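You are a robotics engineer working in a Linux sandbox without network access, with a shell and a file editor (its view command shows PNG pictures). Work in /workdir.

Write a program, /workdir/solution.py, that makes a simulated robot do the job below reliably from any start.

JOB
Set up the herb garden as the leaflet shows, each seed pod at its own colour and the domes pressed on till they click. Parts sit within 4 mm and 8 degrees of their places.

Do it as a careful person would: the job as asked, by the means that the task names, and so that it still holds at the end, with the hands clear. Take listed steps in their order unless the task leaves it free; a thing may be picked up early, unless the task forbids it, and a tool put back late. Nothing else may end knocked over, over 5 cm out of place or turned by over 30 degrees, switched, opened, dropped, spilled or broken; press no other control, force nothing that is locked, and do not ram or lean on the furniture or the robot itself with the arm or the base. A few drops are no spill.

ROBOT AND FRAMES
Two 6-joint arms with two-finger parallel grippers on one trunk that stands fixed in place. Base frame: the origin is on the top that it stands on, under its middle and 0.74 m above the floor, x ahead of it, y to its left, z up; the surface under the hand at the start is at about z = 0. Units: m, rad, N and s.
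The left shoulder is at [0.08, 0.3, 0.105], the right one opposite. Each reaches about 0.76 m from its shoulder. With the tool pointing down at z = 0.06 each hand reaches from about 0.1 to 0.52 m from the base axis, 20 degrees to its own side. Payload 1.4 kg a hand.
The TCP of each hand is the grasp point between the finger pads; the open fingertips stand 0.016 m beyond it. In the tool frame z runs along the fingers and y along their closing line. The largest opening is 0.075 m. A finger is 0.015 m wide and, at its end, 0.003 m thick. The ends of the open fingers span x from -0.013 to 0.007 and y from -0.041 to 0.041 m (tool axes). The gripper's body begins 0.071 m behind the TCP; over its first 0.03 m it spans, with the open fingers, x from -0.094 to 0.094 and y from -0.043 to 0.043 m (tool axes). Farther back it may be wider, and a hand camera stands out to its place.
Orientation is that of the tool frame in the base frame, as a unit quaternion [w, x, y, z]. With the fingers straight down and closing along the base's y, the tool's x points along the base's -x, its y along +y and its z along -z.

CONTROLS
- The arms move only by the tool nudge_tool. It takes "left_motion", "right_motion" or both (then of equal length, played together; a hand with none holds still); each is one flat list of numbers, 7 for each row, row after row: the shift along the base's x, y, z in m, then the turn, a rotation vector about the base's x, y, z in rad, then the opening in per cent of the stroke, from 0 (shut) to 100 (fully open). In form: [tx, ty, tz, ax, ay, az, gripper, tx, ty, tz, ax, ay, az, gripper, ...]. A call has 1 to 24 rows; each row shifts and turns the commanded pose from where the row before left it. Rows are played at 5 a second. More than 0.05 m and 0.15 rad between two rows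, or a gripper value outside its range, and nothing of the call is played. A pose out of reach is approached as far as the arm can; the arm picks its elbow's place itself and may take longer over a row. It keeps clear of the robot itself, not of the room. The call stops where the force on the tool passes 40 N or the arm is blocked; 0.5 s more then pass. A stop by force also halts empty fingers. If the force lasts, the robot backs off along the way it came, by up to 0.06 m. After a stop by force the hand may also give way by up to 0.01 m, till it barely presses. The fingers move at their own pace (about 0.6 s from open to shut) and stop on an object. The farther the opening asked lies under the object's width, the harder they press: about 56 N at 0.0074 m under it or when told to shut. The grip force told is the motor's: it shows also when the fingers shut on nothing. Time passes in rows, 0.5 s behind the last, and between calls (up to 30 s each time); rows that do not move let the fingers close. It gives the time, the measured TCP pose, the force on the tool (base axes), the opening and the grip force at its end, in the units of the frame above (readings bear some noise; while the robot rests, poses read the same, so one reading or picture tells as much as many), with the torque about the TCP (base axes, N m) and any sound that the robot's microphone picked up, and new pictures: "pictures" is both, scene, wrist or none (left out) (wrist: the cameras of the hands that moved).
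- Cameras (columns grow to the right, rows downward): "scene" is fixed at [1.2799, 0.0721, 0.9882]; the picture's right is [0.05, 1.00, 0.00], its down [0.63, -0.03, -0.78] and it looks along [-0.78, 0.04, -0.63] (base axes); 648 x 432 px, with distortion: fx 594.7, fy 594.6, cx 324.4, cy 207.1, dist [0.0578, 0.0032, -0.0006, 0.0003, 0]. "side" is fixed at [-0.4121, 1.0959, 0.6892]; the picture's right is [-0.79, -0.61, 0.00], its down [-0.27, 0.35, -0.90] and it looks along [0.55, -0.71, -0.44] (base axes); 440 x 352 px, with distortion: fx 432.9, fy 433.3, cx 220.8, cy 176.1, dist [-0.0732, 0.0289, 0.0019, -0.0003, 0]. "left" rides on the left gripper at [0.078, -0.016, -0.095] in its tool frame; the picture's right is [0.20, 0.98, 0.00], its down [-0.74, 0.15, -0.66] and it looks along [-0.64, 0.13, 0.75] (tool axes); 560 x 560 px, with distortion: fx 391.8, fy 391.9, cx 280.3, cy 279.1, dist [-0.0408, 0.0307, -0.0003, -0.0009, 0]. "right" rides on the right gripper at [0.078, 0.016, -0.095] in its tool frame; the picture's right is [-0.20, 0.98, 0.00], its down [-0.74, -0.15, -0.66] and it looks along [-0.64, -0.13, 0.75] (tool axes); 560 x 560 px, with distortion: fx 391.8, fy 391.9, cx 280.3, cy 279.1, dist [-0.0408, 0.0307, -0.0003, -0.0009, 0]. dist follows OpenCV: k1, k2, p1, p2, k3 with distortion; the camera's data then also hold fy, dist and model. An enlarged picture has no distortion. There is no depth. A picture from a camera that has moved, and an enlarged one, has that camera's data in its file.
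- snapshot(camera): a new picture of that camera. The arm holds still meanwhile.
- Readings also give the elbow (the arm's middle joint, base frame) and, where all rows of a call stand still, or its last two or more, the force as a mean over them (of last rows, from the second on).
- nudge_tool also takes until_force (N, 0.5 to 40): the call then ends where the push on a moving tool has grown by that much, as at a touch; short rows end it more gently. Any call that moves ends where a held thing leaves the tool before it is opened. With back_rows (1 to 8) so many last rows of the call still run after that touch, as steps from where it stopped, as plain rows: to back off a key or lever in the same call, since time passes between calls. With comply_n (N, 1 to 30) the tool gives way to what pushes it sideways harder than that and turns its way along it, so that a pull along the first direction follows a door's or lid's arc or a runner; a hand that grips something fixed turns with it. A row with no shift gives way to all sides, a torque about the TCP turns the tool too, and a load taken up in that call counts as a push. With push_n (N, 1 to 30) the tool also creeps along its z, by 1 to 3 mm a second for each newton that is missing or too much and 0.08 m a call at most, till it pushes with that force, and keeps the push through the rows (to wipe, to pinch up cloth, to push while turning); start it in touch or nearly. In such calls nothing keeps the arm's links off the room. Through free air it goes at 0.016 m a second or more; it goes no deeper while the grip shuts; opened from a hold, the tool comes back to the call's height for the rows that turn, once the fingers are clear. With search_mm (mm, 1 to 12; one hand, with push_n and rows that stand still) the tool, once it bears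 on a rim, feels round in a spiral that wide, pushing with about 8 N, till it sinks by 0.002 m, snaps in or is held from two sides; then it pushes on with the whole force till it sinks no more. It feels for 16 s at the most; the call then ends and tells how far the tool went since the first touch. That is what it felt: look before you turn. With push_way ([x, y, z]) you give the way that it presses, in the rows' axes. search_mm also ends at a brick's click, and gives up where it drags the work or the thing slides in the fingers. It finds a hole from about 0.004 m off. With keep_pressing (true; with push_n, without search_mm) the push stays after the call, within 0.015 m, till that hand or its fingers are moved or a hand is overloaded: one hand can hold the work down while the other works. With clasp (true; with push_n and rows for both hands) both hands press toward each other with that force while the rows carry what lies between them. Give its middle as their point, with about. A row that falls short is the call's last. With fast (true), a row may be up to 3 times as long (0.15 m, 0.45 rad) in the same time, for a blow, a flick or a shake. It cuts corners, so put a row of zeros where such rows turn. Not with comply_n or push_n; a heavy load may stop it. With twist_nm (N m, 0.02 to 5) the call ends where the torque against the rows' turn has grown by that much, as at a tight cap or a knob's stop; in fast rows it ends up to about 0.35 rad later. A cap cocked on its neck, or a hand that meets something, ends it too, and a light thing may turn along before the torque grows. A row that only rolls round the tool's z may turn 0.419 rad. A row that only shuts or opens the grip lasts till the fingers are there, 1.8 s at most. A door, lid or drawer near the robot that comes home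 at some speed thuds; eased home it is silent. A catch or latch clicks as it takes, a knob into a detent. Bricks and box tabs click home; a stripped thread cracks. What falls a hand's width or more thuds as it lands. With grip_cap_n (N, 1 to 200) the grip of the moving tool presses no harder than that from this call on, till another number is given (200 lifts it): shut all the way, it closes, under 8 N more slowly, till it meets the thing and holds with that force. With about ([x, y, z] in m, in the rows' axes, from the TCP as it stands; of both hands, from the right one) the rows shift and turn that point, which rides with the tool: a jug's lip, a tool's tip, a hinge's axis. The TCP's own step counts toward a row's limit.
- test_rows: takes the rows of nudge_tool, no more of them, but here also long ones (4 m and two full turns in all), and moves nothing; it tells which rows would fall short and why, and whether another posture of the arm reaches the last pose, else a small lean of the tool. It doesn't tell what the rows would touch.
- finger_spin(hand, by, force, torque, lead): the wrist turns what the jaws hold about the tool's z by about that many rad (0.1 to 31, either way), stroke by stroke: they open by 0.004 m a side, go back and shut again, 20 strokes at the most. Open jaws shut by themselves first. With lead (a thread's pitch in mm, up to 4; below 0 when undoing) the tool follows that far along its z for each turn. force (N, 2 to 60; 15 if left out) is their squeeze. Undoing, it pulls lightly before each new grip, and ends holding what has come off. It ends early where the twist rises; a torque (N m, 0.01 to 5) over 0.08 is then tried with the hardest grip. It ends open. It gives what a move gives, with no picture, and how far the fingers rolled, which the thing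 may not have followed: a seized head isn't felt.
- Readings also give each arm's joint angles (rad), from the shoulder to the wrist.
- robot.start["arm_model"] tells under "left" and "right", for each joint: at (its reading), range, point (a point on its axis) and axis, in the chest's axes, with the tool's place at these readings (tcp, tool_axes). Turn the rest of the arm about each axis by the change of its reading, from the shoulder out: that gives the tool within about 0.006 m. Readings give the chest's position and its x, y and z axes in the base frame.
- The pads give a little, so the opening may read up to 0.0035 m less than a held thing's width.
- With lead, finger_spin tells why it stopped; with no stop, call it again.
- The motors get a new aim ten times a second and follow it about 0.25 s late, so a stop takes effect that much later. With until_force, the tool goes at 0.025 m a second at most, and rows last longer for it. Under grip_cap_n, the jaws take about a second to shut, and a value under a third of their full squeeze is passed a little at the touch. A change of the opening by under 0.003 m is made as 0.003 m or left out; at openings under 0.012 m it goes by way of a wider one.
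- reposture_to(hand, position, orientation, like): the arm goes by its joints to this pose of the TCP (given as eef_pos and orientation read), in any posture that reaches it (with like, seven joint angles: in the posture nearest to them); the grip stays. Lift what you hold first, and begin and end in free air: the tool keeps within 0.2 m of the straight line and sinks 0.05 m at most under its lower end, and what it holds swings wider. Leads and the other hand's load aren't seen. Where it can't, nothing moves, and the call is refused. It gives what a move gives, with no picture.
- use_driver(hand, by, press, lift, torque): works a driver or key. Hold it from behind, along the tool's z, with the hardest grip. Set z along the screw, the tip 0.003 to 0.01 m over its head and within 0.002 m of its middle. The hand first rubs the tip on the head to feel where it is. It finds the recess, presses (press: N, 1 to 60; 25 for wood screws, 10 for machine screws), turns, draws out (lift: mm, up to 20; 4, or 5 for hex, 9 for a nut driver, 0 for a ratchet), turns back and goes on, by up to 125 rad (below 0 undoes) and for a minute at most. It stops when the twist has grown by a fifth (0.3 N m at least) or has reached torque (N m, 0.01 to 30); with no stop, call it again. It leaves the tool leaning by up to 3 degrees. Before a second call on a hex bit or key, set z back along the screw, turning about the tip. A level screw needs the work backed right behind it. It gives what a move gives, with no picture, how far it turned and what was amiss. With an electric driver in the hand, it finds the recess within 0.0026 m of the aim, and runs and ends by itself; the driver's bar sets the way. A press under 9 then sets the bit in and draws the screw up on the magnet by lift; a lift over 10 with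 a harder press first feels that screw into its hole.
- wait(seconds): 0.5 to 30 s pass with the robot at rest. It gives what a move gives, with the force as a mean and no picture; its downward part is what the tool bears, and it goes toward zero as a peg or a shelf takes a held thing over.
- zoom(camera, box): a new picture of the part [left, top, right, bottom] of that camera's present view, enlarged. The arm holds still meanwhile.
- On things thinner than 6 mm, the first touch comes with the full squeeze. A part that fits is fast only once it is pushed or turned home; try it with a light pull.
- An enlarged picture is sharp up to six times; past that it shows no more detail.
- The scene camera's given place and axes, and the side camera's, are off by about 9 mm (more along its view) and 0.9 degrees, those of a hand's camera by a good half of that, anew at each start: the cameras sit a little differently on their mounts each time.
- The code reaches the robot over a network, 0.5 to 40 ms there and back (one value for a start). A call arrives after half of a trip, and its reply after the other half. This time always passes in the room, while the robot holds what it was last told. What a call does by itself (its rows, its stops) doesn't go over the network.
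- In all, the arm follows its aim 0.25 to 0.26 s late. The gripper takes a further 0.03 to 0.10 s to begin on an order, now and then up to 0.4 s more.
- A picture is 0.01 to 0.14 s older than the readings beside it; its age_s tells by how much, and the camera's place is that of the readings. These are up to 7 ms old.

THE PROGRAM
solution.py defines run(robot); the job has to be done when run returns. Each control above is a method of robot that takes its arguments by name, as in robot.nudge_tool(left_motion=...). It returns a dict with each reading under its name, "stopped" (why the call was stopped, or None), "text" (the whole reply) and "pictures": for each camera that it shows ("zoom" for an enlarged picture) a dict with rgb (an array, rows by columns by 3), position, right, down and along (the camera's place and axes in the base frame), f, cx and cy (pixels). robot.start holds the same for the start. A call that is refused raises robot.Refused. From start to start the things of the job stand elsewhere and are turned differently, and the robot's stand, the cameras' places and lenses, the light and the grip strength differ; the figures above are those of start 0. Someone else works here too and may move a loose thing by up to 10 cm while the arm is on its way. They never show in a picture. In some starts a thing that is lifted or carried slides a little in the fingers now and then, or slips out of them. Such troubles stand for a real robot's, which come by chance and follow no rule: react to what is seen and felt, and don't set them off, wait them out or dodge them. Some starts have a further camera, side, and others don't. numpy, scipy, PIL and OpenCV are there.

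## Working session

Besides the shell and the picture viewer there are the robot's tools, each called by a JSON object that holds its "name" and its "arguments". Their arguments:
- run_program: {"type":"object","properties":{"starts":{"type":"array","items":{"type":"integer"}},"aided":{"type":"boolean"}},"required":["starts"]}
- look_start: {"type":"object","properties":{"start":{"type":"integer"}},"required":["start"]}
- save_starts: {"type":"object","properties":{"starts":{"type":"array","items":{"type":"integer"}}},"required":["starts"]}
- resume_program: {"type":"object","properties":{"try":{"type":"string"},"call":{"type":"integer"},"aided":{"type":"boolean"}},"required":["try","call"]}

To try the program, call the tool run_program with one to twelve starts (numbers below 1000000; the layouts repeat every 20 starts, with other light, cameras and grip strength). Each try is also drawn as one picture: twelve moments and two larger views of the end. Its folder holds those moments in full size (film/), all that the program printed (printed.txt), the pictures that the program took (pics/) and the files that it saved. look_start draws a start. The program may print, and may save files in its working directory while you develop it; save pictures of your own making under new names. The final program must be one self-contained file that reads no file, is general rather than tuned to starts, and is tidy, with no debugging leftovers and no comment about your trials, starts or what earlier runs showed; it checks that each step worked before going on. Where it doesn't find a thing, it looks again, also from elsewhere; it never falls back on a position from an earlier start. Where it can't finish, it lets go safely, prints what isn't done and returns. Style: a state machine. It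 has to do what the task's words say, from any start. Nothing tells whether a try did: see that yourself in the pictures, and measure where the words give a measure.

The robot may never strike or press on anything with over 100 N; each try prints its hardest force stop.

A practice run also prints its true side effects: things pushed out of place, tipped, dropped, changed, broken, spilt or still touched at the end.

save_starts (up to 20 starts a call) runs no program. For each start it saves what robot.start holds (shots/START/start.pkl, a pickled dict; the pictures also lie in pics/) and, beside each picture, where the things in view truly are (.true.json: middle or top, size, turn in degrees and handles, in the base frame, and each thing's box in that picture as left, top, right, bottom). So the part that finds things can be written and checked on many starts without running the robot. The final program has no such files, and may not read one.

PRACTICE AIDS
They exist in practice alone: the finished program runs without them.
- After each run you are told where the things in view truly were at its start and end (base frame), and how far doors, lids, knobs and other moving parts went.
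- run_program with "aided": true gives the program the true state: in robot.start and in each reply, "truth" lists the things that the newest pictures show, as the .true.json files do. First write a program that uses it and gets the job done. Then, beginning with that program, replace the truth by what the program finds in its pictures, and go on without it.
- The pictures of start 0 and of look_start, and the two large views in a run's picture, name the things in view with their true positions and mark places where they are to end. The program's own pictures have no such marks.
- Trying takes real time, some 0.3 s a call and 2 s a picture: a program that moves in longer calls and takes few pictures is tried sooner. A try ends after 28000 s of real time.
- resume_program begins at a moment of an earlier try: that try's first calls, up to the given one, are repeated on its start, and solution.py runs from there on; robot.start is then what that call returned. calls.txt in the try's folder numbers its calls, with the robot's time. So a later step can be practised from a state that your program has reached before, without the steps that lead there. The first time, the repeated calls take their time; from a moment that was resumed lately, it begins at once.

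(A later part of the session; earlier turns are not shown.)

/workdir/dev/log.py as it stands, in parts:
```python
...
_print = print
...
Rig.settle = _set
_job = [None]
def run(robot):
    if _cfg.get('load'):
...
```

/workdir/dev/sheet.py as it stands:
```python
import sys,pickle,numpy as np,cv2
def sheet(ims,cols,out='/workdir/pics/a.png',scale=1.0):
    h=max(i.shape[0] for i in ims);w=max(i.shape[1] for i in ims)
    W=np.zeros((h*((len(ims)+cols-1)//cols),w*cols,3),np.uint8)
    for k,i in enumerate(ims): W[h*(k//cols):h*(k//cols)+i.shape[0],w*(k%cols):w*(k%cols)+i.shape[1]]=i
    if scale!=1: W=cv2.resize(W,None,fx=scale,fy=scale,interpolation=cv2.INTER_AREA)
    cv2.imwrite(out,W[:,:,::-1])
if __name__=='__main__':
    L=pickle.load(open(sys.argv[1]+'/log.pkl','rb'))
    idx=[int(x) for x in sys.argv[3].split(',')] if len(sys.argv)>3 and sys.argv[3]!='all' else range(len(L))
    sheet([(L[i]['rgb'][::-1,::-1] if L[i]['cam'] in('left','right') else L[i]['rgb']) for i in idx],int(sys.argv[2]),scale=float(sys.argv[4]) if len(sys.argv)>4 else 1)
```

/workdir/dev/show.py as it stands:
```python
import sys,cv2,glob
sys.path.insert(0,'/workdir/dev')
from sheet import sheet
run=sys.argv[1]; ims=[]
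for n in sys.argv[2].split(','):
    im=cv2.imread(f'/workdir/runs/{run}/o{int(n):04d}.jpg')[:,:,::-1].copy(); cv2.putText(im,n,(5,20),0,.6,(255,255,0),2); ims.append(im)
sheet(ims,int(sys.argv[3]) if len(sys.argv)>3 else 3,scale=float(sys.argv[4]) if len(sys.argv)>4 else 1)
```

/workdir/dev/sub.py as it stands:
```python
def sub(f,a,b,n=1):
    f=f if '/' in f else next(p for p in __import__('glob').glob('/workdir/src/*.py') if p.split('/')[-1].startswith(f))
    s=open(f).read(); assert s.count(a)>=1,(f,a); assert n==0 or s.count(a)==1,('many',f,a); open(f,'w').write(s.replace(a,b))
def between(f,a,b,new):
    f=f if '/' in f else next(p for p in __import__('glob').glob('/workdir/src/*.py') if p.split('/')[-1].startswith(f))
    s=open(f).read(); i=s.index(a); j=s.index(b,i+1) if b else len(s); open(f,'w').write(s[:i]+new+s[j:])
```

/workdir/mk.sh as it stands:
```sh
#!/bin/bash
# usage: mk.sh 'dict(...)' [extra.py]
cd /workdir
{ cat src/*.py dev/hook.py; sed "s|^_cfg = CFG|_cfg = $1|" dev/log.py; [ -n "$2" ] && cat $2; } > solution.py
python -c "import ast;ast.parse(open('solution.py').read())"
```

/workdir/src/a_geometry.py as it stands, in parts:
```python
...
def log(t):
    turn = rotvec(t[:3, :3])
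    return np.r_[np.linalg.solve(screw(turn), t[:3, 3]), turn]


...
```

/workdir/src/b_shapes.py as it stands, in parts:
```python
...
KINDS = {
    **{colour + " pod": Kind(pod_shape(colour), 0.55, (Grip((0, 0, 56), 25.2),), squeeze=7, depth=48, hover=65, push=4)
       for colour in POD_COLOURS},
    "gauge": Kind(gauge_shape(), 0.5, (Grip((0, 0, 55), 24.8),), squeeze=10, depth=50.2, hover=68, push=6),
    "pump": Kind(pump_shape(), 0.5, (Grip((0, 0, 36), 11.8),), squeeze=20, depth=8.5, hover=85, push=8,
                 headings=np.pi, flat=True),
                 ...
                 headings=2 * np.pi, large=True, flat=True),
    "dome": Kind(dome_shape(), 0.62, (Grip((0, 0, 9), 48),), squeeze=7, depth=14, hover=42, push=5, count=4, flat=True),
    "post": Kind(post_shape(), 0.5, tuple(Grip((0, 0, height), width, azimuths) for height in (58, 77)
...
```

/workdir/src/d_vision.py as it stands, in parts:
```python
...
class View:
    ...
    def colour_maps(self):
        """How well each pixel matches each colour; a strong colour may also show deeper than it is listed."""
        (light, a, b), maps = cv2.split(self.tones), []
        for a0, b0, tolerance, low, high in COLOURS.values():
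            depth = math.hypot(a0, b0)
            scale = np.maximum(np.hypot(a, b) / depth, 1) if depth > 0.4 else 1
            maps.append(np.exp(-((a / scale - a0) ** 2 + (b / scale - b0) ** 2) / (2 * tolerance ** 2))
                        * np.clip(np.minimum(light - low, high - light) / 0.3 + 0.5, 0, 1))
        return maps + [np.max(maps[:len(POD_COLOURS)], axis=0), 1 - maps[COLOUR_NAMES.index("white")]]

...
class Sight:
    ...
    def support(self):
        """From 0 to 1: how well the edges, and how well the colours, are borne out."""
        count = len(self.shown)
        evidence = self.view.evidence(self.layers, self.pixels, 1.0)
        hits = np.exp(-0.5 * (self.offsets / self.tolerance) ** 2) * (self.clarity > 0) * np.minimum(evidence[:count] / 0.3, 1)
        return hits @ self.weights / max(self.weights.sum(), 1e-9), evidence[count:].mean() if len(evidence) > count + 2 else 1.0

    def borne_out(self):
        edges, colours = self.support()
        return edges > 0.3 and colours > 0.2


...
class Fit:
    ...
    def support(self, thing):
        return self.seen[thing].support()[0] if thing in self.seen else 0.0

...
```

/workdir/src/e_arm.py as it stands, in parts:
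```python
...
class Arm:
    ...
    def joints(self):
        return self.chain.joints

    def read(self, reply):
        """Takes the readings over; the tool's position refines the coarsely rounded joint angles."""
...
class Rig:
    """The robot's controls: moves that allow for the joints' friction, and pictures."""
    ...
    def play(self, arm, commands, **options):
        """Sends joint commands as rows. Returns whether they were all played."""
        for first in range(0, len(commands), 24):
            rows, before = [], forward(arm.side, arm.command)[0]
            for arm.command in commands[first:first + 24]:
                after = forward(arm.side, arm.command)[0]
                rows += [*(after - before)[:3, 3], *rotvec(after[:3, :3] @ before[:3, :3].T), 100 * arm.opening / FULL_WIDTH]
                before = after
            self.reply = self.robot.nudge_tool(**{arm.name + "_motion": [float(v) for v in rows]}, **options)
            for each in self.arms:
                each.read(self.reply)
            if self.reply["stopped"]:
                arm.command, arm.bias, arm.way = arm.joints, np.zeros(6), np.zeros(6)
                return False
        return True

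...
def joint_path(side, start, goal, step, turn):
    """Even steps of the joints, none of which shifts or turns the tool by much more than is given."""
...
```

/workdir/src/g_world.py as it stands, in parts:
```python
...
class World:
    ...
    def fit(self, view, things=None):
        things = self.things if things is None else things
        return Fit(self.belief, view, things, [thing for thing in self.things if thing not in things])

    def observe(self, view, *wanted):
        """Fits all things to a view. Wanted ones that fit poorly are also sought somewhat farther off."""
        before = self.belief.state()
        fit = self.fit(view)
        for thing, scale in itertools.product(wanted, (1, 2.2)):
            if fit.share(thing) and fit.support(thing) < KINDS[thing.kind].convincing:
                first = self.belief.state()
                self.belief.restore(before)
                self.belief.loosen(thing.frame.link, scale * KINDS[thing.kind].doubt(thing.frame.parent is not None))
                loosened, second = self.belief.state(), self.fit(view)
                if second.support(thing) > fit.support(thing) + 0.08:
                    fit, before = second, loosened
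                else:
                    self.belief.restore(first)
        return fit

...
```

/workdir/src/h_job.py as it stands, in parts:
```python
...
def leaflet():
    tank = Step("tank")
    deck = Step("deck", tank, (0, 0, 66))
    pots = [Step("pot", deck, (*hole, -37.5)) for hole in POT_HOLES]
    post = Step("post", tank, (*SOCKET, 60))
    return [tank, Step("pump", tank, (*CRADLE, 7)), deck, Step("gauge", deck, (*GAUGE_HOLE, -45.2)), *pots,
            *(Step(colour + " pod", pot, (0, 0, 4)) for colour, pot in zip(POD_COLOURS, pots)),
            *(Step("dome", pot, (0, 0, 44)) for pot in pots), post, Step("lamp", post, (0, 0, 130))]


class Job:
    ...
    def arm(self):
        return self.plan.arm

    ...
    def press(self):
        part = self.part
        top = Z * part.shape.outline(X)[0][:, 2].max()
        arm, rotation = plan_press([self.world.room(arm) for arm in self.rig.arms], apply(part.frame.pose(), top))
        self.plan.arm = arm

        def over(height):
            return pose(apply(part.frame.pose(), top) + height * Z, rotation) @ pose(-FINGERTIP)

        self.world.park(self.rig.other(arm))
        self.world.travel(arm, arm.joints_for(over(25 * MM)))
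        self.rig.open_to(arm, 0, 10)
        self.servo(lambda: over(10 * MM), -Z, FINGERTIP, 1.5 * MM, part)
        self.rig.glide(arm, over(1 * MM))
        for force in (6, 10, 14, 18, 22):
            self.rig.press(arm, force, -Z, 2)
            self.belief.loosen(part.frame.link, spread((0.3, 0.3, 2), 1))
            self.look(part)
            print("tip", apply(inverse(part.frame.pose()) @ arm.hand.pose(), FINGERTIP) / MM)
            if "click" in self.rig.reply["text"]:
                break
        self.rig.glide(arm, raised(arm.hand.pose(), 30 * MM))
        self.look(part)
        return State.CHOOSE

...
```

{"name": "resume_program", "arguments": {"try": "014_start1", "call": 366}}

```text
start 1: the program crashed; ended at 572 s after 4 calls; force stops 0; side effects: none; picture: runs/015_start1/film.png
truly, at the start (base frame, m): herb garden tank middle [0.324, 0.176, 0.053], turned -89.0 degrees; water pump middle [0.463, -0.06, 0.043], turned -90.0 degrees; growing deck middle [0.318, 0.411, 0.03], turned 1.0 degrees; water gauge middle [0.463, -0.15, 0.039], turned -90.0 degrees; net pot middle [0.385, -0.042, 0.033], turned -90.0 degrees; basil seed pod middle [0.309, -0.166, 0.036], turned -90.0 degrees; net pot middle [0.385, -0.104, 0.033], turned -90.0 degrees; thyme seed pod middle [0.309, -0.042, 0.036], turned -90.0 degrees; net pot middle [0.385, -0.166, 0.033], turned -90.0 degrees; dill seed pod middle [0.309, -0.228, 0.036], turned -90.0 degrees; net pot middle [0.385, -0.228, 0.033], turned -90.0 degrees; chive seed pod middle [0.309, -0.104, 0.036], turned -90.0 degrees; lamp post middle [0.463, -0.228, 0.077], turned -90.0 degrees; grow lamp middle [0.316, 0.545, 0.033], turned -179.0 degrees; pod dome middle [0.235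, -0.042, 0.037], turned -90.0 degrees; pod dome middle [0.235, -0.104, 0.037], turned -90.0 degrees
truly, at the end (base frame, m): herb garden tank middle [0.285, 0.019, 0.053], turned -85.0 degrees; growing deck middle [0.27, 0.019, 0.08], turned -85.0 degrees; water gauge middle [0.308, -0.063, 0.057], turned -72.0 degrees; net pot middle [0.247, 0.113, 0.059], turned -80.0 degrees; basil seed pod middle [0.248, 0.112, 0.066], turned -45.0 degrees; net pot middle [0.253, 0.049, 0.059], turned -67.0 degrees; thyme seed pod middle [0.29, -0.148, 0.036], turned -85.0 degrees; net pot middle [0.257, -0.013, 0.059], turned -55.0 degrees; dill seed pod middle [0.305, -0.333, 0.036], turned -85.0 degrees; net pot middle [0.262, -0.078, 0.059], turned -37.0 degrees; chive seed pod middle [0.298, -0.2, 0.036], turned -87.0 degrees; lamp post middle [0.459, -0.321, 0.077], turned -85.0 degrees; grow lamp middle [0.316, 0.545, 0.033], turned -179.0 degrees; pod dome middle [0.217, -0.153, 0.037], turned -86.0 degrees; pod dome middle [0.222, -0.214, 0.037], turned -86.0 degrees; pod dome middle [0.227, -0.276, 0.037], turned -86.0 degrees
Traceback (most recent call last):
  File "solution.py", line 1849, in run
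    before = state; state = getattr(job, state.name.lower())()
                            ~~~~~~~~~~~~~~~~~~~~~~~~~~~~~~~~^^
  File "solution.py", line 1743, in finish
    self.world.park(arm)
    ~~~~~~~~~~~~~~~^^^^^
  File "solution.py", line 1432, in park
    return np.abs(arm.joints - parking(arm)).max() < 5 * DEG or self.travel(arm, parking(arm), **options)
                                                                ~~~~~~~~~~~^^^^^^^^^^^^^^^^^^^^^^^^^^^^^^
  File "solution.py", line 1425, in travel
    if not self.rig.sweep(arm, *leg):
           ~~~~~~~~~~~~~~^^^^^^^^^^^
  File "solution.py", line 1169, in sweep
    return self.follow(arm, [path[round(share * (len(path) - 1))] for share in shares])
           ~~~~~~~~~~~^^^^^^^^^^^^^^^^^^^^^^^^^^^^^^^^^^^^^^^^^^^^^^^^^^^^^^^^^^^^^^^^^
  File "solution.py", line 1157, in follow
    played = self.play(arm, commands + commands[-1:], **options)
  File "solution.py", line 1139, in play
    self.reply = self.robot.nudge_tool(**{arm.name + "_motion": [float(v) for v in rows]}, **options)
                 ~~~~~~~~~~~~~~~~~~~~~^^^^^^^^^^^^^^^^^^^^^^^^^^^^^^^^^^^^^^^^^^^^^^^^^^^^^^^^^^^^^^^
  File "solution.py", line 1798, in call
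    try: r = getattr(s.r, name)(**kw)
             ~~~~~~~~~~~~~~~~~~^^^^^^
Refused: row 1 steps farther than a row can; nothing moved
```

```bash
cd /workdir && cat runs/015_start1/log.txt | cut -c1-200; head -3 runs/014_start1/calls.txt; sed -n '333,338p;364,368p' runs/014_start1/calls.txt; sed -n '333,338p;364,368p' runs/015_start1/calls.txt
```

```text
CHOOSE n=366 t=561 
  plan right cost 3.7 tilt 30 az 15>60 (0, 0, 56)
REACH n=366 t=561 yellow pod
  @369 !yellow:5/10c1 hand [ 4.1 -2.2 37.7 0.3 -0.5 0.2]
FINISH n=369 t=571 yellow pod
   REFUSED nudge_tool row 1 steps farther than a row can; nothing moved
1 1.4 s nudge_tool
2 3.4 s nudge_tool
3 6.1 s nudge_tool
333 519.9 s nudge_tool
334 520.0 s snapshot
335 521.4 s nudge_tool
336 521.4 s snapshot
337 523.1 s nudge_tool
338 523.1 s snapshot
364 559.2 s nudge_tool
365 561.1 s nudge_tool
366 561.2 s snapshot
367 565.2 s nudge_tool
368 568.6 s nudge_tool
333 520.8 s nudge_tool
334 520.8 s snapshot
335 523.5 s nudge_tool
336 523.6 s snapshot
337 525.3 s nudge_tool
338 525.3 s snapshot
364 561.5 s nudge_tool
365 563.5 s nudge_tool
366 563.5 s snapshot
367 567.5 s nudge_tool
368 571.2 s nudge_tool
```

View /workdir/runs/015_start1/film.png

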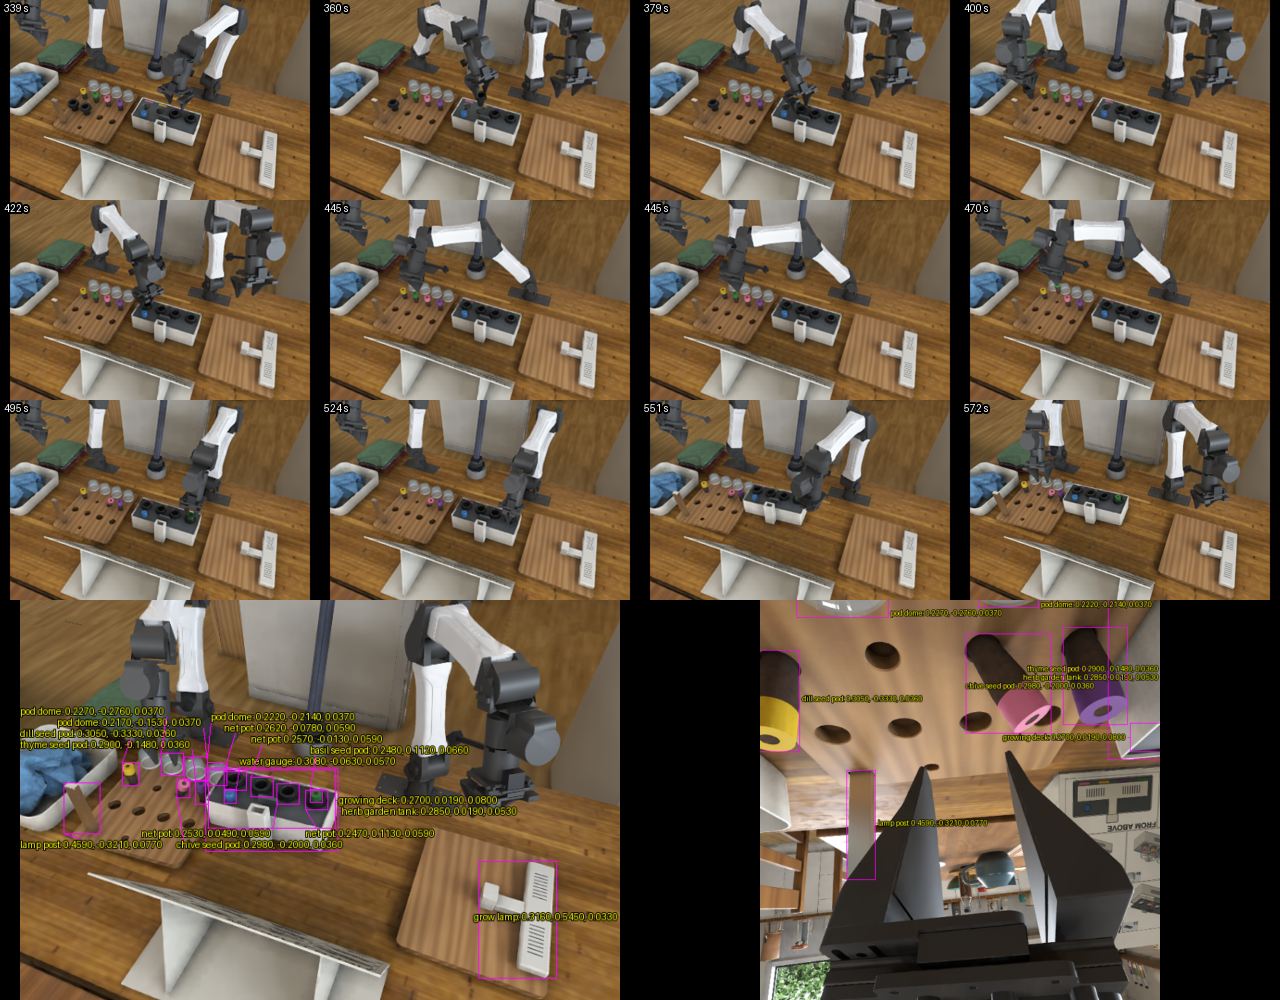

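```bash
cd /workdir && python - <<'E'
exec(open('/workdir/dev/sub.py').read())
sub('e','''        for first in range(0, len(commands), 24):
''','''        commands = [q for a, b in zip([arm.command, *commands], commands) for q in joint_path(arm.side, a, b, 0.045, 0.135)]
        for first in range(0, len(commands), 24):
''')
E
./mk.sh "dict(draw=1,save=('CHOOSE','INSERT','PRESS'),stop=14,load='/workdir/runs/014_start1/j0276_CHOOSE.pkl')"
```

```text
(no output)
```

{"name": "resume_program", "arguments": {"try": "014_start1", "call": 276}}

```text
start 1: the program ran to its end; ended at 893 s after 298 calls; force stops 0; side effects: none; picture: runs/016_start1/film.png
truly, at the start (base frame, m): herb garden tank middle [0.324, 0.176, 0.053], turned -89.0 degrees; water pump middle [0.463, -0.06, 0.043], turned -90.0 degrees; growing deck middle [0.318, 0.411, 0.03], turned 1.0 degrees; water gauge middle [0.463, -0.15, 0.039], turned -90.0 degrees; net pot middle [0.385, -0.042, 0.033], turned -90.0 degrees; basil seed pod middle [0.309, -0.166, 0.036], turned -90.0 degrees; net pot middle [0.385, -0.104, 0.033], turned -90.0 degrees; thyme seed pod middle [0.309, -0.042, 0.036], turned -90.0 degrees; net pot middle [0.385, -0.166, 0.033], turned -90.0 degrees; dill seed pod middle [0.309, -0.228, 0.036], turned -90.0 degrees; net pot middle [0.385, -0.228, 0.033], turned -90.0 degrees; chive seed pod middle [0.309, -0.104, 0.036], turned -90.0 degrees; lamp post middle [0.463, -0.228, 0.077], turned -90.0 degrees; grow lamp middle [0.316, 0.545, 0.033], turned -179.0 degrees; pod dome middle [0.235, -0.042, 0.037], turned -90.0 degrees; pod dome middle [0.235, -0.104, 0.037], turned -90.0 degrees
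truly, at the end (base frame, m): herb garden tank middle [0.324, 0.176, 0.053], turned -89.0 degrees; growing deck middle [0.311, 0.175, 0.08], turned -89.0 degrees; water gauge middle [0.344, 0.09, 0.057], turned -75.0 degrees; net pot middle [0.294, 0.27, 0.059], turned -72.0 degrees; basil seed pod middle [0.295, 0.27, 0.066], turned -39.0 degrees; net pot middle [0.293, 0.206, 0.059], turned -51.0 degrees; thyme seed pod middle [0.293, 0.205, 0.066], turned -50.0 degrees; net pot middle [0.296, 0.142, 0.059], turned -54.0 degrees; dill seed pod middle [0.296, 0.141, 0.066], turned -51.0 degrees; net pot middle [0.297, 0.078, 0.059], turned -41.0 degrees; chive seed pod middle [0.296, 0.079, 0.066], turned -78.0 degrees; lamp post middle [0.463, -0.228, 0.077], turned -90.0 degrees; grow lamp middle [0.316, 0.545, 0.033], turned -179.0 degrees; pod dome middle [0.294, 0.27, 0.097], turned 25.0 degrees; pod dome middle [0.293, 0.206, 0.097], turned -67.0 degrees; pod dome middle [0.235, -0.166, 0.037], turned -90.0 degrees
tip [-1.2 -0.7 38.5]
tip [-1.1 -0.5 38.5]
tip [-1.  -0.2 38.9]
tip [-0.9  0.1 39. ]
tip [-0.9  0.2 39. ]
tip [ 1.7 -2.9 40.7]
tip [ 2.4 -3.3 40.4]
tip [ 1.6 -2.8 40.5]
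tip [ 1.6 -2.8 40.5]
tip [ 1.6 -2.8 40.4]
Not done: ['dome', 'dome', 'post', 'lamp']
```

```bash
cd /workdir && grep -E 'plan|CHECK' -A1 runs/016_start1/log.txt | grep -E 'plan|@' | cut -c1-170 | head -9; sed -n '/REACH.*dome/,$p' runs/016_start1/log.txt | grep -v '^tip' | cut -c1-200
```

```text
  plan left cost 3.5 tilt 25 az -60>1 (0, 0, 56)
  @316 green:92/5 tank:81/4 deck:89/3 hand [-1.6 -1.4 31.9 0.9 -2.7 -0.7] seat [ 2.3 -4.6 -1.2 -0.7 -1. 0.1]
  plan left cost 3.1 tilt 10 az -61>-15 (0, 0, 56)
  @349 purple:91/5 tank:67/6 deck:78/4 hand [ 4.5 0.2 29.3 0.3 -4.1 0.1] seat [-0.2 0.2 -0.5 -0.5 -0.6 -0.1]
  plan right cost 3.7 tilt 30 az 15>60 (0, 0, 56)
  @391 yellow:43/6 tank:69/4 deck:63/4c26 hand [14.3 -0.4 26. -2.6 -0.7 1.6] seat [-12.9 2.5 -3.8 4.5 0.8 -0. ]
  plan left cost 3.1 tilt 15 az -60>-45 (0, 0, 56)
  @433 pink:88/5 tank:92/2 deck:60/2 hand [ 4.6 -0.1 29.7 -0.3 -1.9 -0.3] seat [ 1.3 -2.5 -0.4 -1.3 -0.4 -0.2]
  plan left cost 2.3 tilt 0 az -76>45 (0, 0, 9)
REACH n=433 t=678 dome
  @439 dome:89/10 hand [ 8.8 -0.6 43.3 -0.1 0.1 -0.3]
   settle True [10.4  9.5  1.9]
  @443 dome:91/10 hand [ 1.7 -0.7 39. -0.1 -0.1 0. ]
  @445 dome:87/10 hand [10. -1. 3.3 -0.1 0.9 -0. ]
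   settle True [6.4 2.8 0.9 1.2]
  @450 dome:89/10 hand [ 1.1 -0.9 1.6 0.1 0.7 0.1]
GRASP n=450 t=703 dome
   #451 grip_c=7   F [0.6 0.3 1.2] w 45.5 g 8.0 p [232.1 -41.9  42.3]
  @452 dome:84/9 hand [-0.7 0.3 -1.2 0.3 -0.3 0.1]
  @454 dome:91/9 hand [-0.6 0.3 -1.6 0.3 -0.4 0.1]
CARRY n=454 t=708 dome
ALIGN n=460 t=721 dome
  @461 pot:43/6 tank:79/2 deck:45/2 dome:80/9 hand [-0.7 0.2 -1.7 0.4 -0.2 0.1] seat [-1.9 -2.4 43.4 -0.2 -1.5 0.1]
   settle True [1.]
  @463 pot:46/6 tank:76/2 deck:56/3 dome:77/9 hand [-0.7 0.2 -1.8 0.4 -0. 0.1] seat [-0.5 0.5 43. 0.3 -0.2 0.1]
  @465 pot:44/6 tank:75/2 deck:63/2 dome:82/9 hand [-0.7 0.2 -1.9 0.4 0.1 0.1] seat [-1.7 -4.2 24.1 -0.6 0.1 -0.2]
   settle True [4.4 1.5 0.9 1.9]
  @470 pot:39/5 tank:73/2 deck:52/2 dome:85/9 hand [-0.7 0.2 -1.9 0.4 0.2 0.1] seat [-1.6 2.2 18.7 -0.1 0.2 -0.1]
   settle True [1.8 0.2]
  @473 pot:36/6 tank:76/2 deck:55/2 dome:81/9 hand [-0.7 0.2 -2. 0.5 0.3 0.1] seat [ 0. 0.1 20. 0. 0.4 -0. ]
INSERT n=473 t=737 dome
   #474 until_=12   F [1.7 2.4 8. ] w 45.5 g 8.4 p [293.9 269.3 106.6]
  @475 tank:81/2 deck:67/2 dome:80/7 hand [ 0.4 -0.4 -3.1 -1.1 -1.3 0.1] seat [-0.1 -1. 10.1 -1.1 -2.1 -0.1]
   #476 push_n=5   F [1.3 3.7 8.1] w 45.5 g 8.8 p [293.9 269.2 106.4]
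  @477 tank:80/2 deck:65/2 dome:78/8 hand [ 0.3 -0.5 -3.5 -1.3 -1. 0.1] seat [-0.2 -0.8 10.5 -0.9 -2.1 -0.1]
RELEASE n=477 t=742 dome
CHECK n=479 t=746 dome
  @480 tank:71/2 deck:59/3 dome:55/9 hand [ 0.2 -4.4 32.3 -2.2 -2.4 0.2] seat [-0.8 2.1 9.2 -1.6 -3.6 -0.2]
PRESS n=480 t=746 dome
   #485 grip_c=10   F [ 0.7 -1.6  0.8] w 0.0 g 22.2 p [298.2 268.3 172.7]
  @486 tank:69/4 deck:52/4 dome:73/8 hand [ 19.7 -1.8 62.7 -5.9 8. -60. ] seat [ 1. 1.9 6.6 -2.6 -2.9 -0.2]
   settle True [4.5 2.1 0.2]
  @490 tank:74/4 deck:59/4 dome:74/8 hand [ 10.3 -1.4 40.5 -5.6 7.4 -59.6] seat [ 0.9 1.7 5.6 -1.9 -3. -0.2]
   #492 push_n=6   F [3.2 0.5 9.5] w 0.0 g 21.6 p [296.  267.9 135.5]
  @493 tank:77/4 deck:78/3 dome:73/8 hand [ 10.4 -0.8 28.9 -6.2 9.7 -60.2] seat [ 0.9 1.5 5. -1.3 -3.4 -0.2]
   #494 push_n=10   F [ 2.1  0.9 13.6] w 0.0 g 22.1 p [296.1 268.  135.2]
  @495 tank:78/4 deck:71/3 dome:75/8 hand [ 10.4 -0.8 28.9 -6.6 10.7 -60.1] seat [ 0.9 1.4 4.7 -0.8 -3.6 -0.2]
   #496 push_n=14   F [ 0.5  0.  15.2] w 0.0 g 21.9 p [296.1 268.  135. ]
  @497 tank:79/4 deck:78/3 dome:75/8 hand [ 10.5 -0.7 29.1 -7. 12.4 -60.1] seat [ 0.9 1.2 4.5 -0.3 -3.8 -0.1]
   #498 push_n=18 heard: snap {'heard': 'snap'} F [-1.4  1.  20.2] w 0.0 g 22.5 p [296.  268.  133.6]
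  @499 tank:78/4 deck:73/3 dome:74/7 hand [ 10.5 -0.7 29.3 -7.1 13.3 -60.1] seat [ 0.9 1.1 3.4 0.1 -3.8 -0.1]
   #500 push_n=22   F [-1.6  0.3 23.7] w 0.0 g 22.0 p [296.  268.1 131.6]
  @501 tank:66/4 deck:65/3 dome:74/7 hand [ 10.7 -0.7 29.2 -7.5 14.3 -60.2] seat [ 0.7 1. 3.1 0.5 -4. -0.1]
  @503 tank:72/4 deck:76/3 dome:76/7 hand [ 9.6 -0.5 30.8 -6.1 11.8 -60.3] seat [ 0.7 1. 3.1 0.7 -3.9 -0.1]
CHOOSE n=503 t=783 
  plan left cost 2.5 tilt 10 az -61>-45 (0, 0, 9)
REACH n=503 t=783 dome
  @509 dome:85/10 hand [-8.7 1.3 31.1 0.5 -4. -0.2]
   settle True [8.4 4.1 0.9]
  @513 dome:83/10 hand [ 1. 1.4 39.1 -0. 0.4 -0.3]
  @515 dome:77/10 hand [ 8.4 -0.6 0.3 -0.1 -0.6 0.2]
   settle True [8.  9.9 1.2]
  @519 dome:81/10 hand [-0.4 -0.4 -1.6 0.2 -0.2 -0.2]
GRASP n=519 t=810 dome
   #520 grip_c=7   F [-1.7  4.3 -0.6] w 47.2 g 7.8 p [ 233.8 -101.8   44.8]
  @521 dome:85/9 hand [-1. 0.4 -1.4 1.1 -0.1 -0.4]
  @523 dome:87/9 hand [-1.1 0.4 -1.3 1.2 -0. -0.5]
CARRY n=523 t=814 dome
ALIGN n=528 t=825 dome
  @529 pot:49/6 tank:68/5 deck:53/5 dome:80/9 hand [-0.9 0.3 -1.1 0.9 0.4 -0.4] seat [ 4.3 -1.2 47.9 0.1 -1.2 -0.1]
   settle True [2.9 0.7]
  @532 pot:45/6 tank:70/5 deck:52/5 dome:84/9 hand [-0.8 0.3 -1.1 0.8 0.5 -0.4] seat [ 1. 0.4 41.9 -0.1 -0.1 0. ]
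  @534 pot:46/5 tank:70/5 deck:51/4 dome:85/9 hand [-0.8 0.3 -1.1 0.8 0.5 -0.4] seat [ 4.8 -4. 24.7 -0.5 -0.6 -0. ]
   settle True [5.  1.1 1.1 0.7]
  @539 pot:46/5c35 tank:72/5 deck:66/4 dome:81/9 hand [-0.9 0.3 -1.1 0.7 0.7 -0.4] seat [ 0.5 -1.1 19. 0.1 -0.1 0.3]
   settle True [0.3]
  @541 pot:38/5 tank:72/5 deck:66/4 dome:80/9 hand [-0.9 0.3 -1.1 0.7 0.8 -0.4] seat [-0.1 -0.3 19. 0.1 -0.2 -0.2]
INSERT n=541 t=842 dome
   #542 until_=12   F [-0.4 -0.4  3. ] w 47.1 g 6.9 p [293.4 208.4 101.7]
  @543 tank:73/4 deck:71/4 dome:83/5 hand [-0.8 0.3 -1.2 0.7 0.8 -0.4] seat [ 2.2 -2.3 2.4 0.1 0.4 0.1]
   #544 push_n=5   F [ 1.8 -0.6  7.5] w 47.1 g 6.1 p [293.9 208.4  99.4]
  @545 tank:72/4 deck:68/3 dome:82/4 hand [-1.2 0.4 -1.7 0.8 1.1 -0.4] seat [ 2.6 -2.7 0.9 0.2 0.6 0.1]
RELEASE n=545 t=847 dome
CHECK n=547 t=850 dome
  @548 tank:72/6 deck:75/5 dome:71/5 hand [-15.6 6.1 33.8 -0.1 2.3 -0.5] seat [ 1.9 -2. 1.2 1.6 0.1 0.1]
PRESS n=548 t=850 dome
   #554 grip_c=10   F [ 2.7 -1.3  1.5] w 0.0 g 6.3 p [302.7 203.6 149.5]
  @555 tank:76/3 deck:60/5 dome:75/6 hand [16.5 1.6 44.7 4.9 -1.2 29.7] seat [ 0.9 -0.7 3.1 1.6 0.6 0.1]
   settle True [4.5 0.5]
  @558 tank:68/3 deck:62/5 dome:78/7 hand [13.2 1. 37.8 5.3 0.6 29.5] seat [ 0.7 -0.5 3.5 1.7 0.8 0.1]
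   #560 push_n=6   F [ 1.  -0.1  8.1] w 0.0 g 6.7 p [300.8 201.2 135.8]
  @561 tank:72/3 deck:70/4 dome:82/7 hand [14.8 3.5 29.3 5.2 2.3 28.8] seat [ 0.5 -0.5 4.5 1.9 1.3 0.1]
   #562 push_n=10   F [ 1.8 -0.6 13. ] w 0.0 g 6.4 p [301.5 201.2 134.9]
  @563 tank:75/2 deck:69/4 dome:79/7 hand [15.9 3.5 28.5 5.2 4. 28.8] seat [ 0.4 -0.3 4.2 2.5 1.7 0.1]
   #564 push_n=14 heard: snap {'heard': 'snap'} F [ 1.1 -0.5 16.3] w 0.0 g 6.1 p [300.5 201.5 133.9]
  @565 tank:76/3 deck:70/4 dome:80/7 hand [15.1 3.4 28.8 5.5 4.1 28.7] seat [ 0.2 -0.2 3.4 2.4 2. 0.1]
   #566 push_n=18   F [ 0.3 -0.1 20. ] w 0.0 g 5.8 p [300.3 201.5 133.6]
  @567 tank:76/3 deck:72/4 dome:79/7 hand [15.3 3.5 28.7 5.7 5.1 28.6] seat [ 0.1 -0.1 3.5 2.5 2.3 0.1]
   #568 push_n=22   F [-1.4  0.5 23.9] w 0.0 g 6.1 p [300.2 202.  133. ]
  @569 tank:72/3 deck:71/4 dome:80/7 hand [15.4 3.5 28.4 5.9 6.1 28.5] seat [ 0. -0.1 3.5 2.5 2.5 0.1]
  @571 tank:75/3 deck:72/4 dome:79/7 hand [14.6 3.5 29.3 5.7 4.1 28.5] seat [-0.1 -0. 3.6 2.5 2.7 0.2]
CHOOSE n=571 t=886 
Not done: ['dome', 'dome', 'post', 'lamp']
real 708
```

```bash
cd /workdir && sed -n '/ALIGN.*green/,/CHOOSE/p;/ALIGN.*yellow/,/CHOOSE/p' runs/016_start1/log.txt | cut -c1-170; ls runs/016_start1/o03[018]*.jpg | tr '\n' ' ' | sed 's/runs.016_start1.//g'; python dev/show.py 016_start1 316,391,473,475,480,503 3 0.9
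```

```text
ALIGN n=301 t=476 green pod
  @302 green:86/8 pot:60/6 tank:70/3 deck:60/2 hand [ 2.7 0.6 -1.3 1.3 -1.8 -0.5] seat [-3.3 1.1 73. 0.8 0.3 0.1]
   settle True [0.1 0.8]
  @305 green:88/8 pot:65/6 tank:70/3 deck:65/2 hand [ 2.8 0.6 -1.5 1.3 -1.9 -0.4] seat [-0.6 -0.6 66.3 -0.3 0.1 -0. ]
  @307 green:87/8 pot:63/6 tank:68/3 deck:69/2 hand [ 2.9 0.6 -1.7 1.3 -2. -0.4] seat [ 0.2 -0.9 54.1 -0.1 -0.2 -0.1]
   settle True [0.6]
  @309 green:86/9 pot:62/6 tank:73/3 deck:64/2 hand [ 3. 0.5 -1.8 1.2 -2. -0.4] seat [-0.1 0.1 52.5 0.1 0. -0.1]
INSERT n=309 t=483 green pod
   #310 until_=12   F [1.8 0.1 1.5] w 22.9 g 6.2 p [295.7 271.2 111.5]
  @311 green:77/4 tank:82/3 deck:85/2 hand [ 3. 0.5 -1.8 1.2 -2. -0.4] seat [ 1.9 -3.5 4.5 -0.2 -0.3 0. ]
   #312 push_n=4   F [0.6 0.6 6.7] w 22.7 g 6.0 p [296.3 270.8 104.6]
  @313 green:86/3 tank:79/3 deck:85/2 hand [ 1.8 0.6 -2.2 1.3 -1.5 -0.4] seat [ 2.5 -5. -1.1 -0.3 -0.2 0.1]
RELEASE n=313 t=489 green pod
CHECK n=315 t=493 green pod
  @316 green:92/5 tank:81/4 deck:89/3 hand [-1.6 -1.4 31.9 0.9 -2.7 -0.7] seat [ 2.3 -4.6 -1.2 -0.7 -1. 0.1]
CHOOSE n=316 t=493 
ALIGN n=367 t=572 yellow pod
  @368 yellow:85/8c24 pot:54/6 tank:79/5 deck:67/4c30 hand [-0.1 0.3 -2. 1.2 -1.3 -0.4] seat [-2.5 -1.1 66.3 0. -0.1 -0.1]
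   settle True [2.1 0.6 1.7]
  @372 yellow:89/8c24 pot:53/6 tank:78/5 deck:69/4c33 hand [-0.1 0.3 -2. 1.2 -1.4 -0.4] seat [-0.3 -2.9 64.6 0. 0. -0.3]
   settle True [1.7]
  @374 yellow:87/8c25 pot:55/6 tank:78/5 deck:69/4c33 hand [-0.1 0.3 -2. 1.2 -1.4 -0.4] seat [ 0.6 1.3 65.6 0.1 -0.1 0.3]
  @376 yellow:84/9c24 pot:55/6 tank:77/5 deck:68/4c28 hand [-0.2 0.3 -2. 1.2 -1.4 -0.4] seat [ 2. 0.9 54.2 0.1 -0.1 0. ]
   settle True [0.9 0.7 0.4]
  @380 yellow:86/8c24 pot:55/6 tank:75/5 deck:70/4c29 hand [-0.2 0.3 -1.9 1.2 -1.4 -0.4] seat [ 0.1 -1.6 52.6 -0.1 -0.1 -0.5]
   settle True [0.9 0.9 0.3]
  @384 yellow:90/8c24 pot:57/6 tank:77/5 deck:69/4c29 hand [-0.2 0.3 -1.9 1.2 -1.4 -0.4] seat [ 0.3 -0.2 53.9 -0.2 -0. -0.2]
INSERT n=384 t=594 yellow pod
   #385 until_=12   F [4.7 8.1 3.5] w 22.6 g 10.1 p [291.2 147.9 113.1]
  @386 yellow:49/4 tank:70/4 deck:64/4c28 hand [14.2 1.9 -1.7 -0.4 -5.5 0.5] seat [-6.5 2.4 -3.5 2.6 -3.1 -0.2]
   #387 push_n=4   F [3.  5.6 6.3] w 22.6 g 9.6 p [290.7 147.6 109.9]
  @388 yellow:53/4 tank:70/4 deck:65/4c29 hand [14. 1.4 -4.5 -1.8 -0.4 1.1] seat [-13.5 2. -4.4 2.9 1.1 0. ]
RELEASE n=388 t=601 yellow pod
CHECK n=390 t=606 yellow pod
  @391 yellow:43/6 tank:69/4 deck:63/4c26 hand [14.3 -0.4 26. -2.6 -0.7 1.6] seat [-12.9 2.5 -3.8 4.5 0.8 -0. ]
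CHOOSE n=391 t=606 
o0302.jpg o0305.jpg o0307.jpg o0309.jpg o0311.jpg o0313.jpg o0316.jpg o0318.jpg o0380.jpg o0384.jpg o0386.jpg o0388.jpg 
```

View /workdir/pics/a.png

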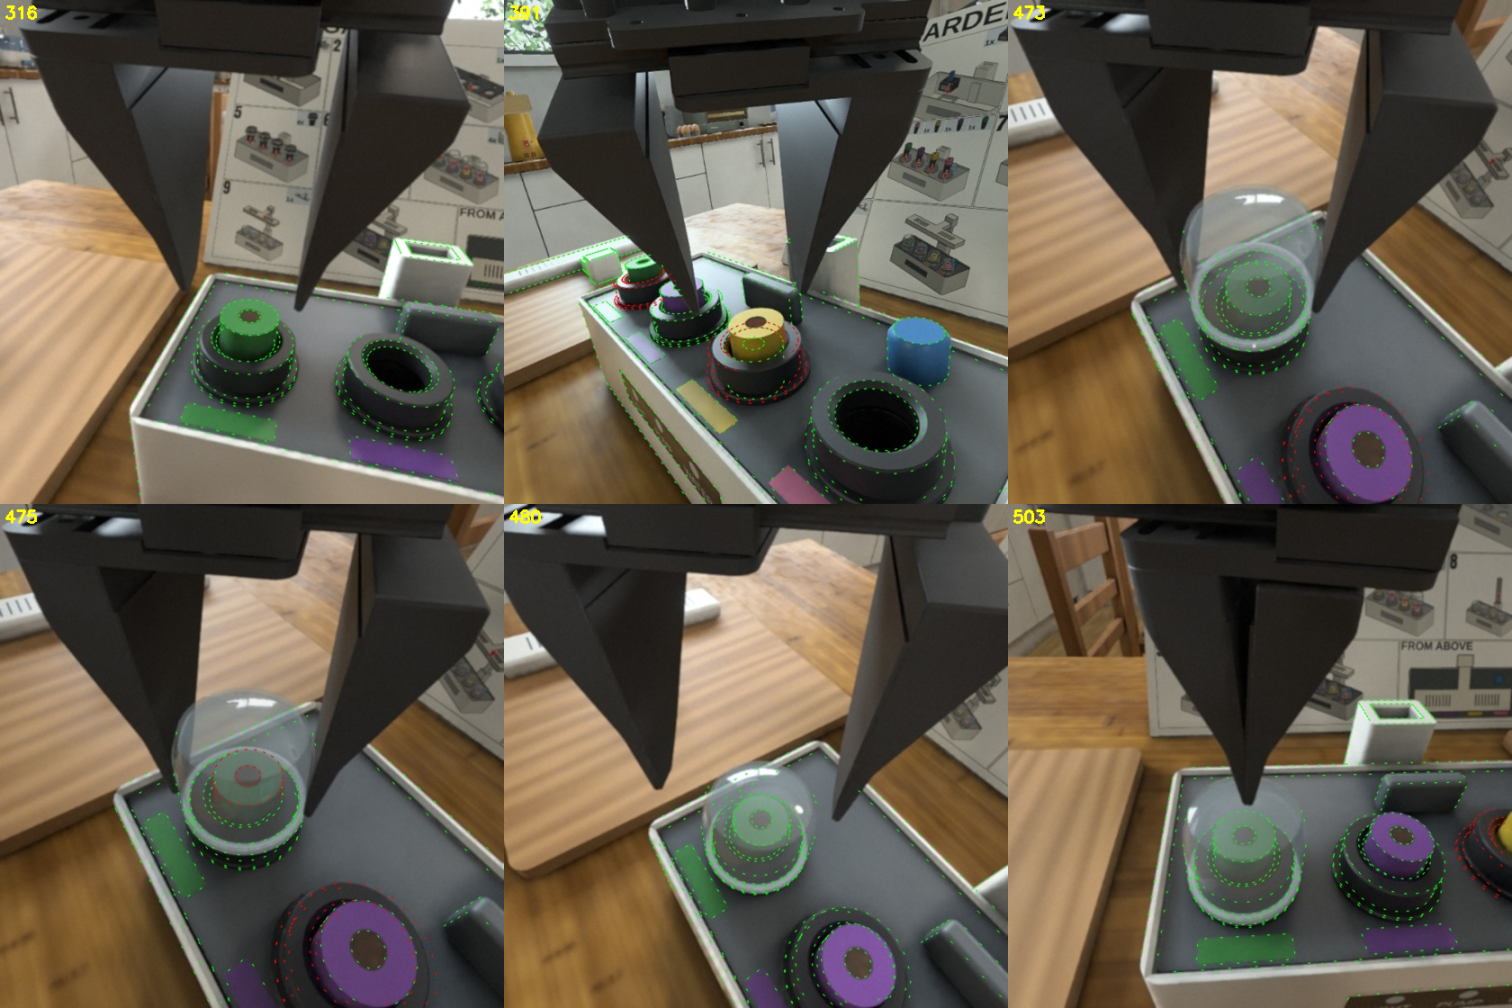

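```bash
cd /workdir && python - <<'E'
exec(open('/workdir/dev/sub.py').read())
sub('d','np.maximum(np.hypot(a, b) / depth, 1) if depth','np.maximum(np.hypot(a, b) / depth, 0.75) if depth')
sub('d','a strong colour may also show deeper than it is listed','a strong colour may show deeper or paler than it is listed')
sub('d','return edges > 0.3 and colours > 0.2','return edges > 0.62 or (edges > 0.3 and colours > 0.15)')
sub('g','if second.support(thing) > fit.support(thing) + 0.08:','if second.support(thing) > max(fit.support(thing) + 0.08, 0.9 * KINDS[thing.kind].convincing):')
sub('h','(*hole, -37.5)','(*hole, -36.3)')
sub('h','-45.2','-44.2')
sub('h','(0, 0, 44)','(0, 0, 46.3)')
sub('h','if "click" in self.rig.reply["text"]:','if self.rig.reply.get("heard"):')
sub('b','squeeze=7, depth=14, hover=42','squeeze=7, depth=12, hover=40')
sub('h','for force in (6, 10, 14, 18, 22):','for force in (8, 14, 20, 25):')
s=open('/workdir/dev/log.py').read()
s=s.replace("_job = [None]\n","""_play = Rig.play; _mot = open('mot.txt', 'w', buffering=1)
def _pl(self, arm, commands, **o):
    q0, c0 = arm.joints, arm.command
    try: return _play(self, arm, commands, **o)
    finally: _print(json.dumps(dict(n=self.robot.n, arm=arm.name, by=sys._getframe(2).f_code.co_name, o=list(o), q0=q0.round(5).tolist(), c0=c0.round(5).tolist(), c=np.round(commands, 5).tolist(), q=arm.joints.round(5).tolist(), way=arm.way.tolist(), bias=arm.bias.round(5).tolist(), held=arm.held and arm.held.kind, stop=bool(self.reply['stopped']))), file=_mot)
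Rig.play = _pl
_job = [None]
""")
open('/workdir/dev/log.py','w').write(s)
E
./mk.sh "dict(draw=1,save=('CHOOSE','INSERT','PRESS'),load='/workdir/runs/016_start1/j0571_CHOOSE.pkl')"
```

```text
(no output)
```

{"name": "resume_program", "arguments": {"try": "016_start1", "call": 571}}

```text
start 1: the program ran to its end; ended at 1142 s after 140 calls; force stops 0; side effects: none; picture: runs/017_start1/film.png
truly, at the start (base frame, m): herb garden tank middle [0.324, 0.176, 0.053], turned -89.0 degrees; water pump middle [0.463, -0.06, 0.043], turned -90.0 degrees; growing deck middle [0.318, 0.411, 0.03], turned 1.0 degrees; water gauge middle [0.463, -0.15, 0.039], turned -90.0 degrees; net pot middle [0.385, -0.042, 0.033], turned -90.0 degrees; basil seed pod middle [0.309, -0.166, 0.036], turned -90.0 degrees; net pot middle [0.385, -0.104, 0.033], turned -90.0 degrees; thyme seed pod middle [0.309, -0.042, 0.036], turned -90.0 degrees; net pot middle [0.385, -0.166, 0.033], turned -90.0 degrees; dill seed pod middle [0.309, -0.228, 0.036], turned -90.0 degrees; net pot middle [0.385, -0.228, 0.033], turned -90.0 degrees; chive seed pod middle [0.309, -0.104, 0.036], turned -90.0 degrees; lamp post middle [0.463, -0.228, 0.077], turned -90.0 degrees; grow lamp middle [0.316, 0.545, 0.033], turned -179.0 degrees; pod dome middle [0.235, -0.042, 0.037], turned -90.0 degrees; pod dome middle [0.235, -0.104, 0.037], turned -90.0 degrees
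truly, at the end (base frame, m): herb garden tank middle [0.324, 0.176, 0.053], turned -89.0 degrees; growing deck middle [0.311, 0.175, 0.08], turned -89.0 degrees; water gauge middle [0.344, 0.09, 0.057], turned -75.0 degrees; net pot middle [0.294, 0.27, 0.059], turned -71.0 degrees; basil seed pod middle [0.293, 0.269, 0.066], turned -35.0 degrees; net pot middle [0.294, 0.207, 0.059], turned -49.0 degrees; thyme seed pod middle [0.295, 0.206, 0.066], turned -49.0 degrees; net pot middle [0.295, 0.141, 0.059], turned -53.0 degrees; dill seed pod middle [0.295, 0.141, 0.066], turned -51.0 degrees; net pot middle [0.297, 0.079, 0.059], turned -41.0 degrees; chive seed pod middle [0.296, 0.078, 0.066], turned -77.0 degrees; lamp post middle [0.463, -0.228, 0.077], turned -90.0 degrees; grow lamp middle [0.316, 0.545, 0.033], turned -179.0 degrees; pod dome middle [0.294, 0.27, 0.097], turned 31.0 degrees; pod dome middle [0.294, 0.207, 0.097], turned -69.0 degrees; pod dome middle [0.295, 0.141, 0.097], turned -67.0 degrees
tip [ 1.9 -2.6 41.7]
tip [ 2.3 -2.9 41. ]
tip [ 2.  -2.1 39.4]
Not done: ['dome', 'post', 'lamp']
```

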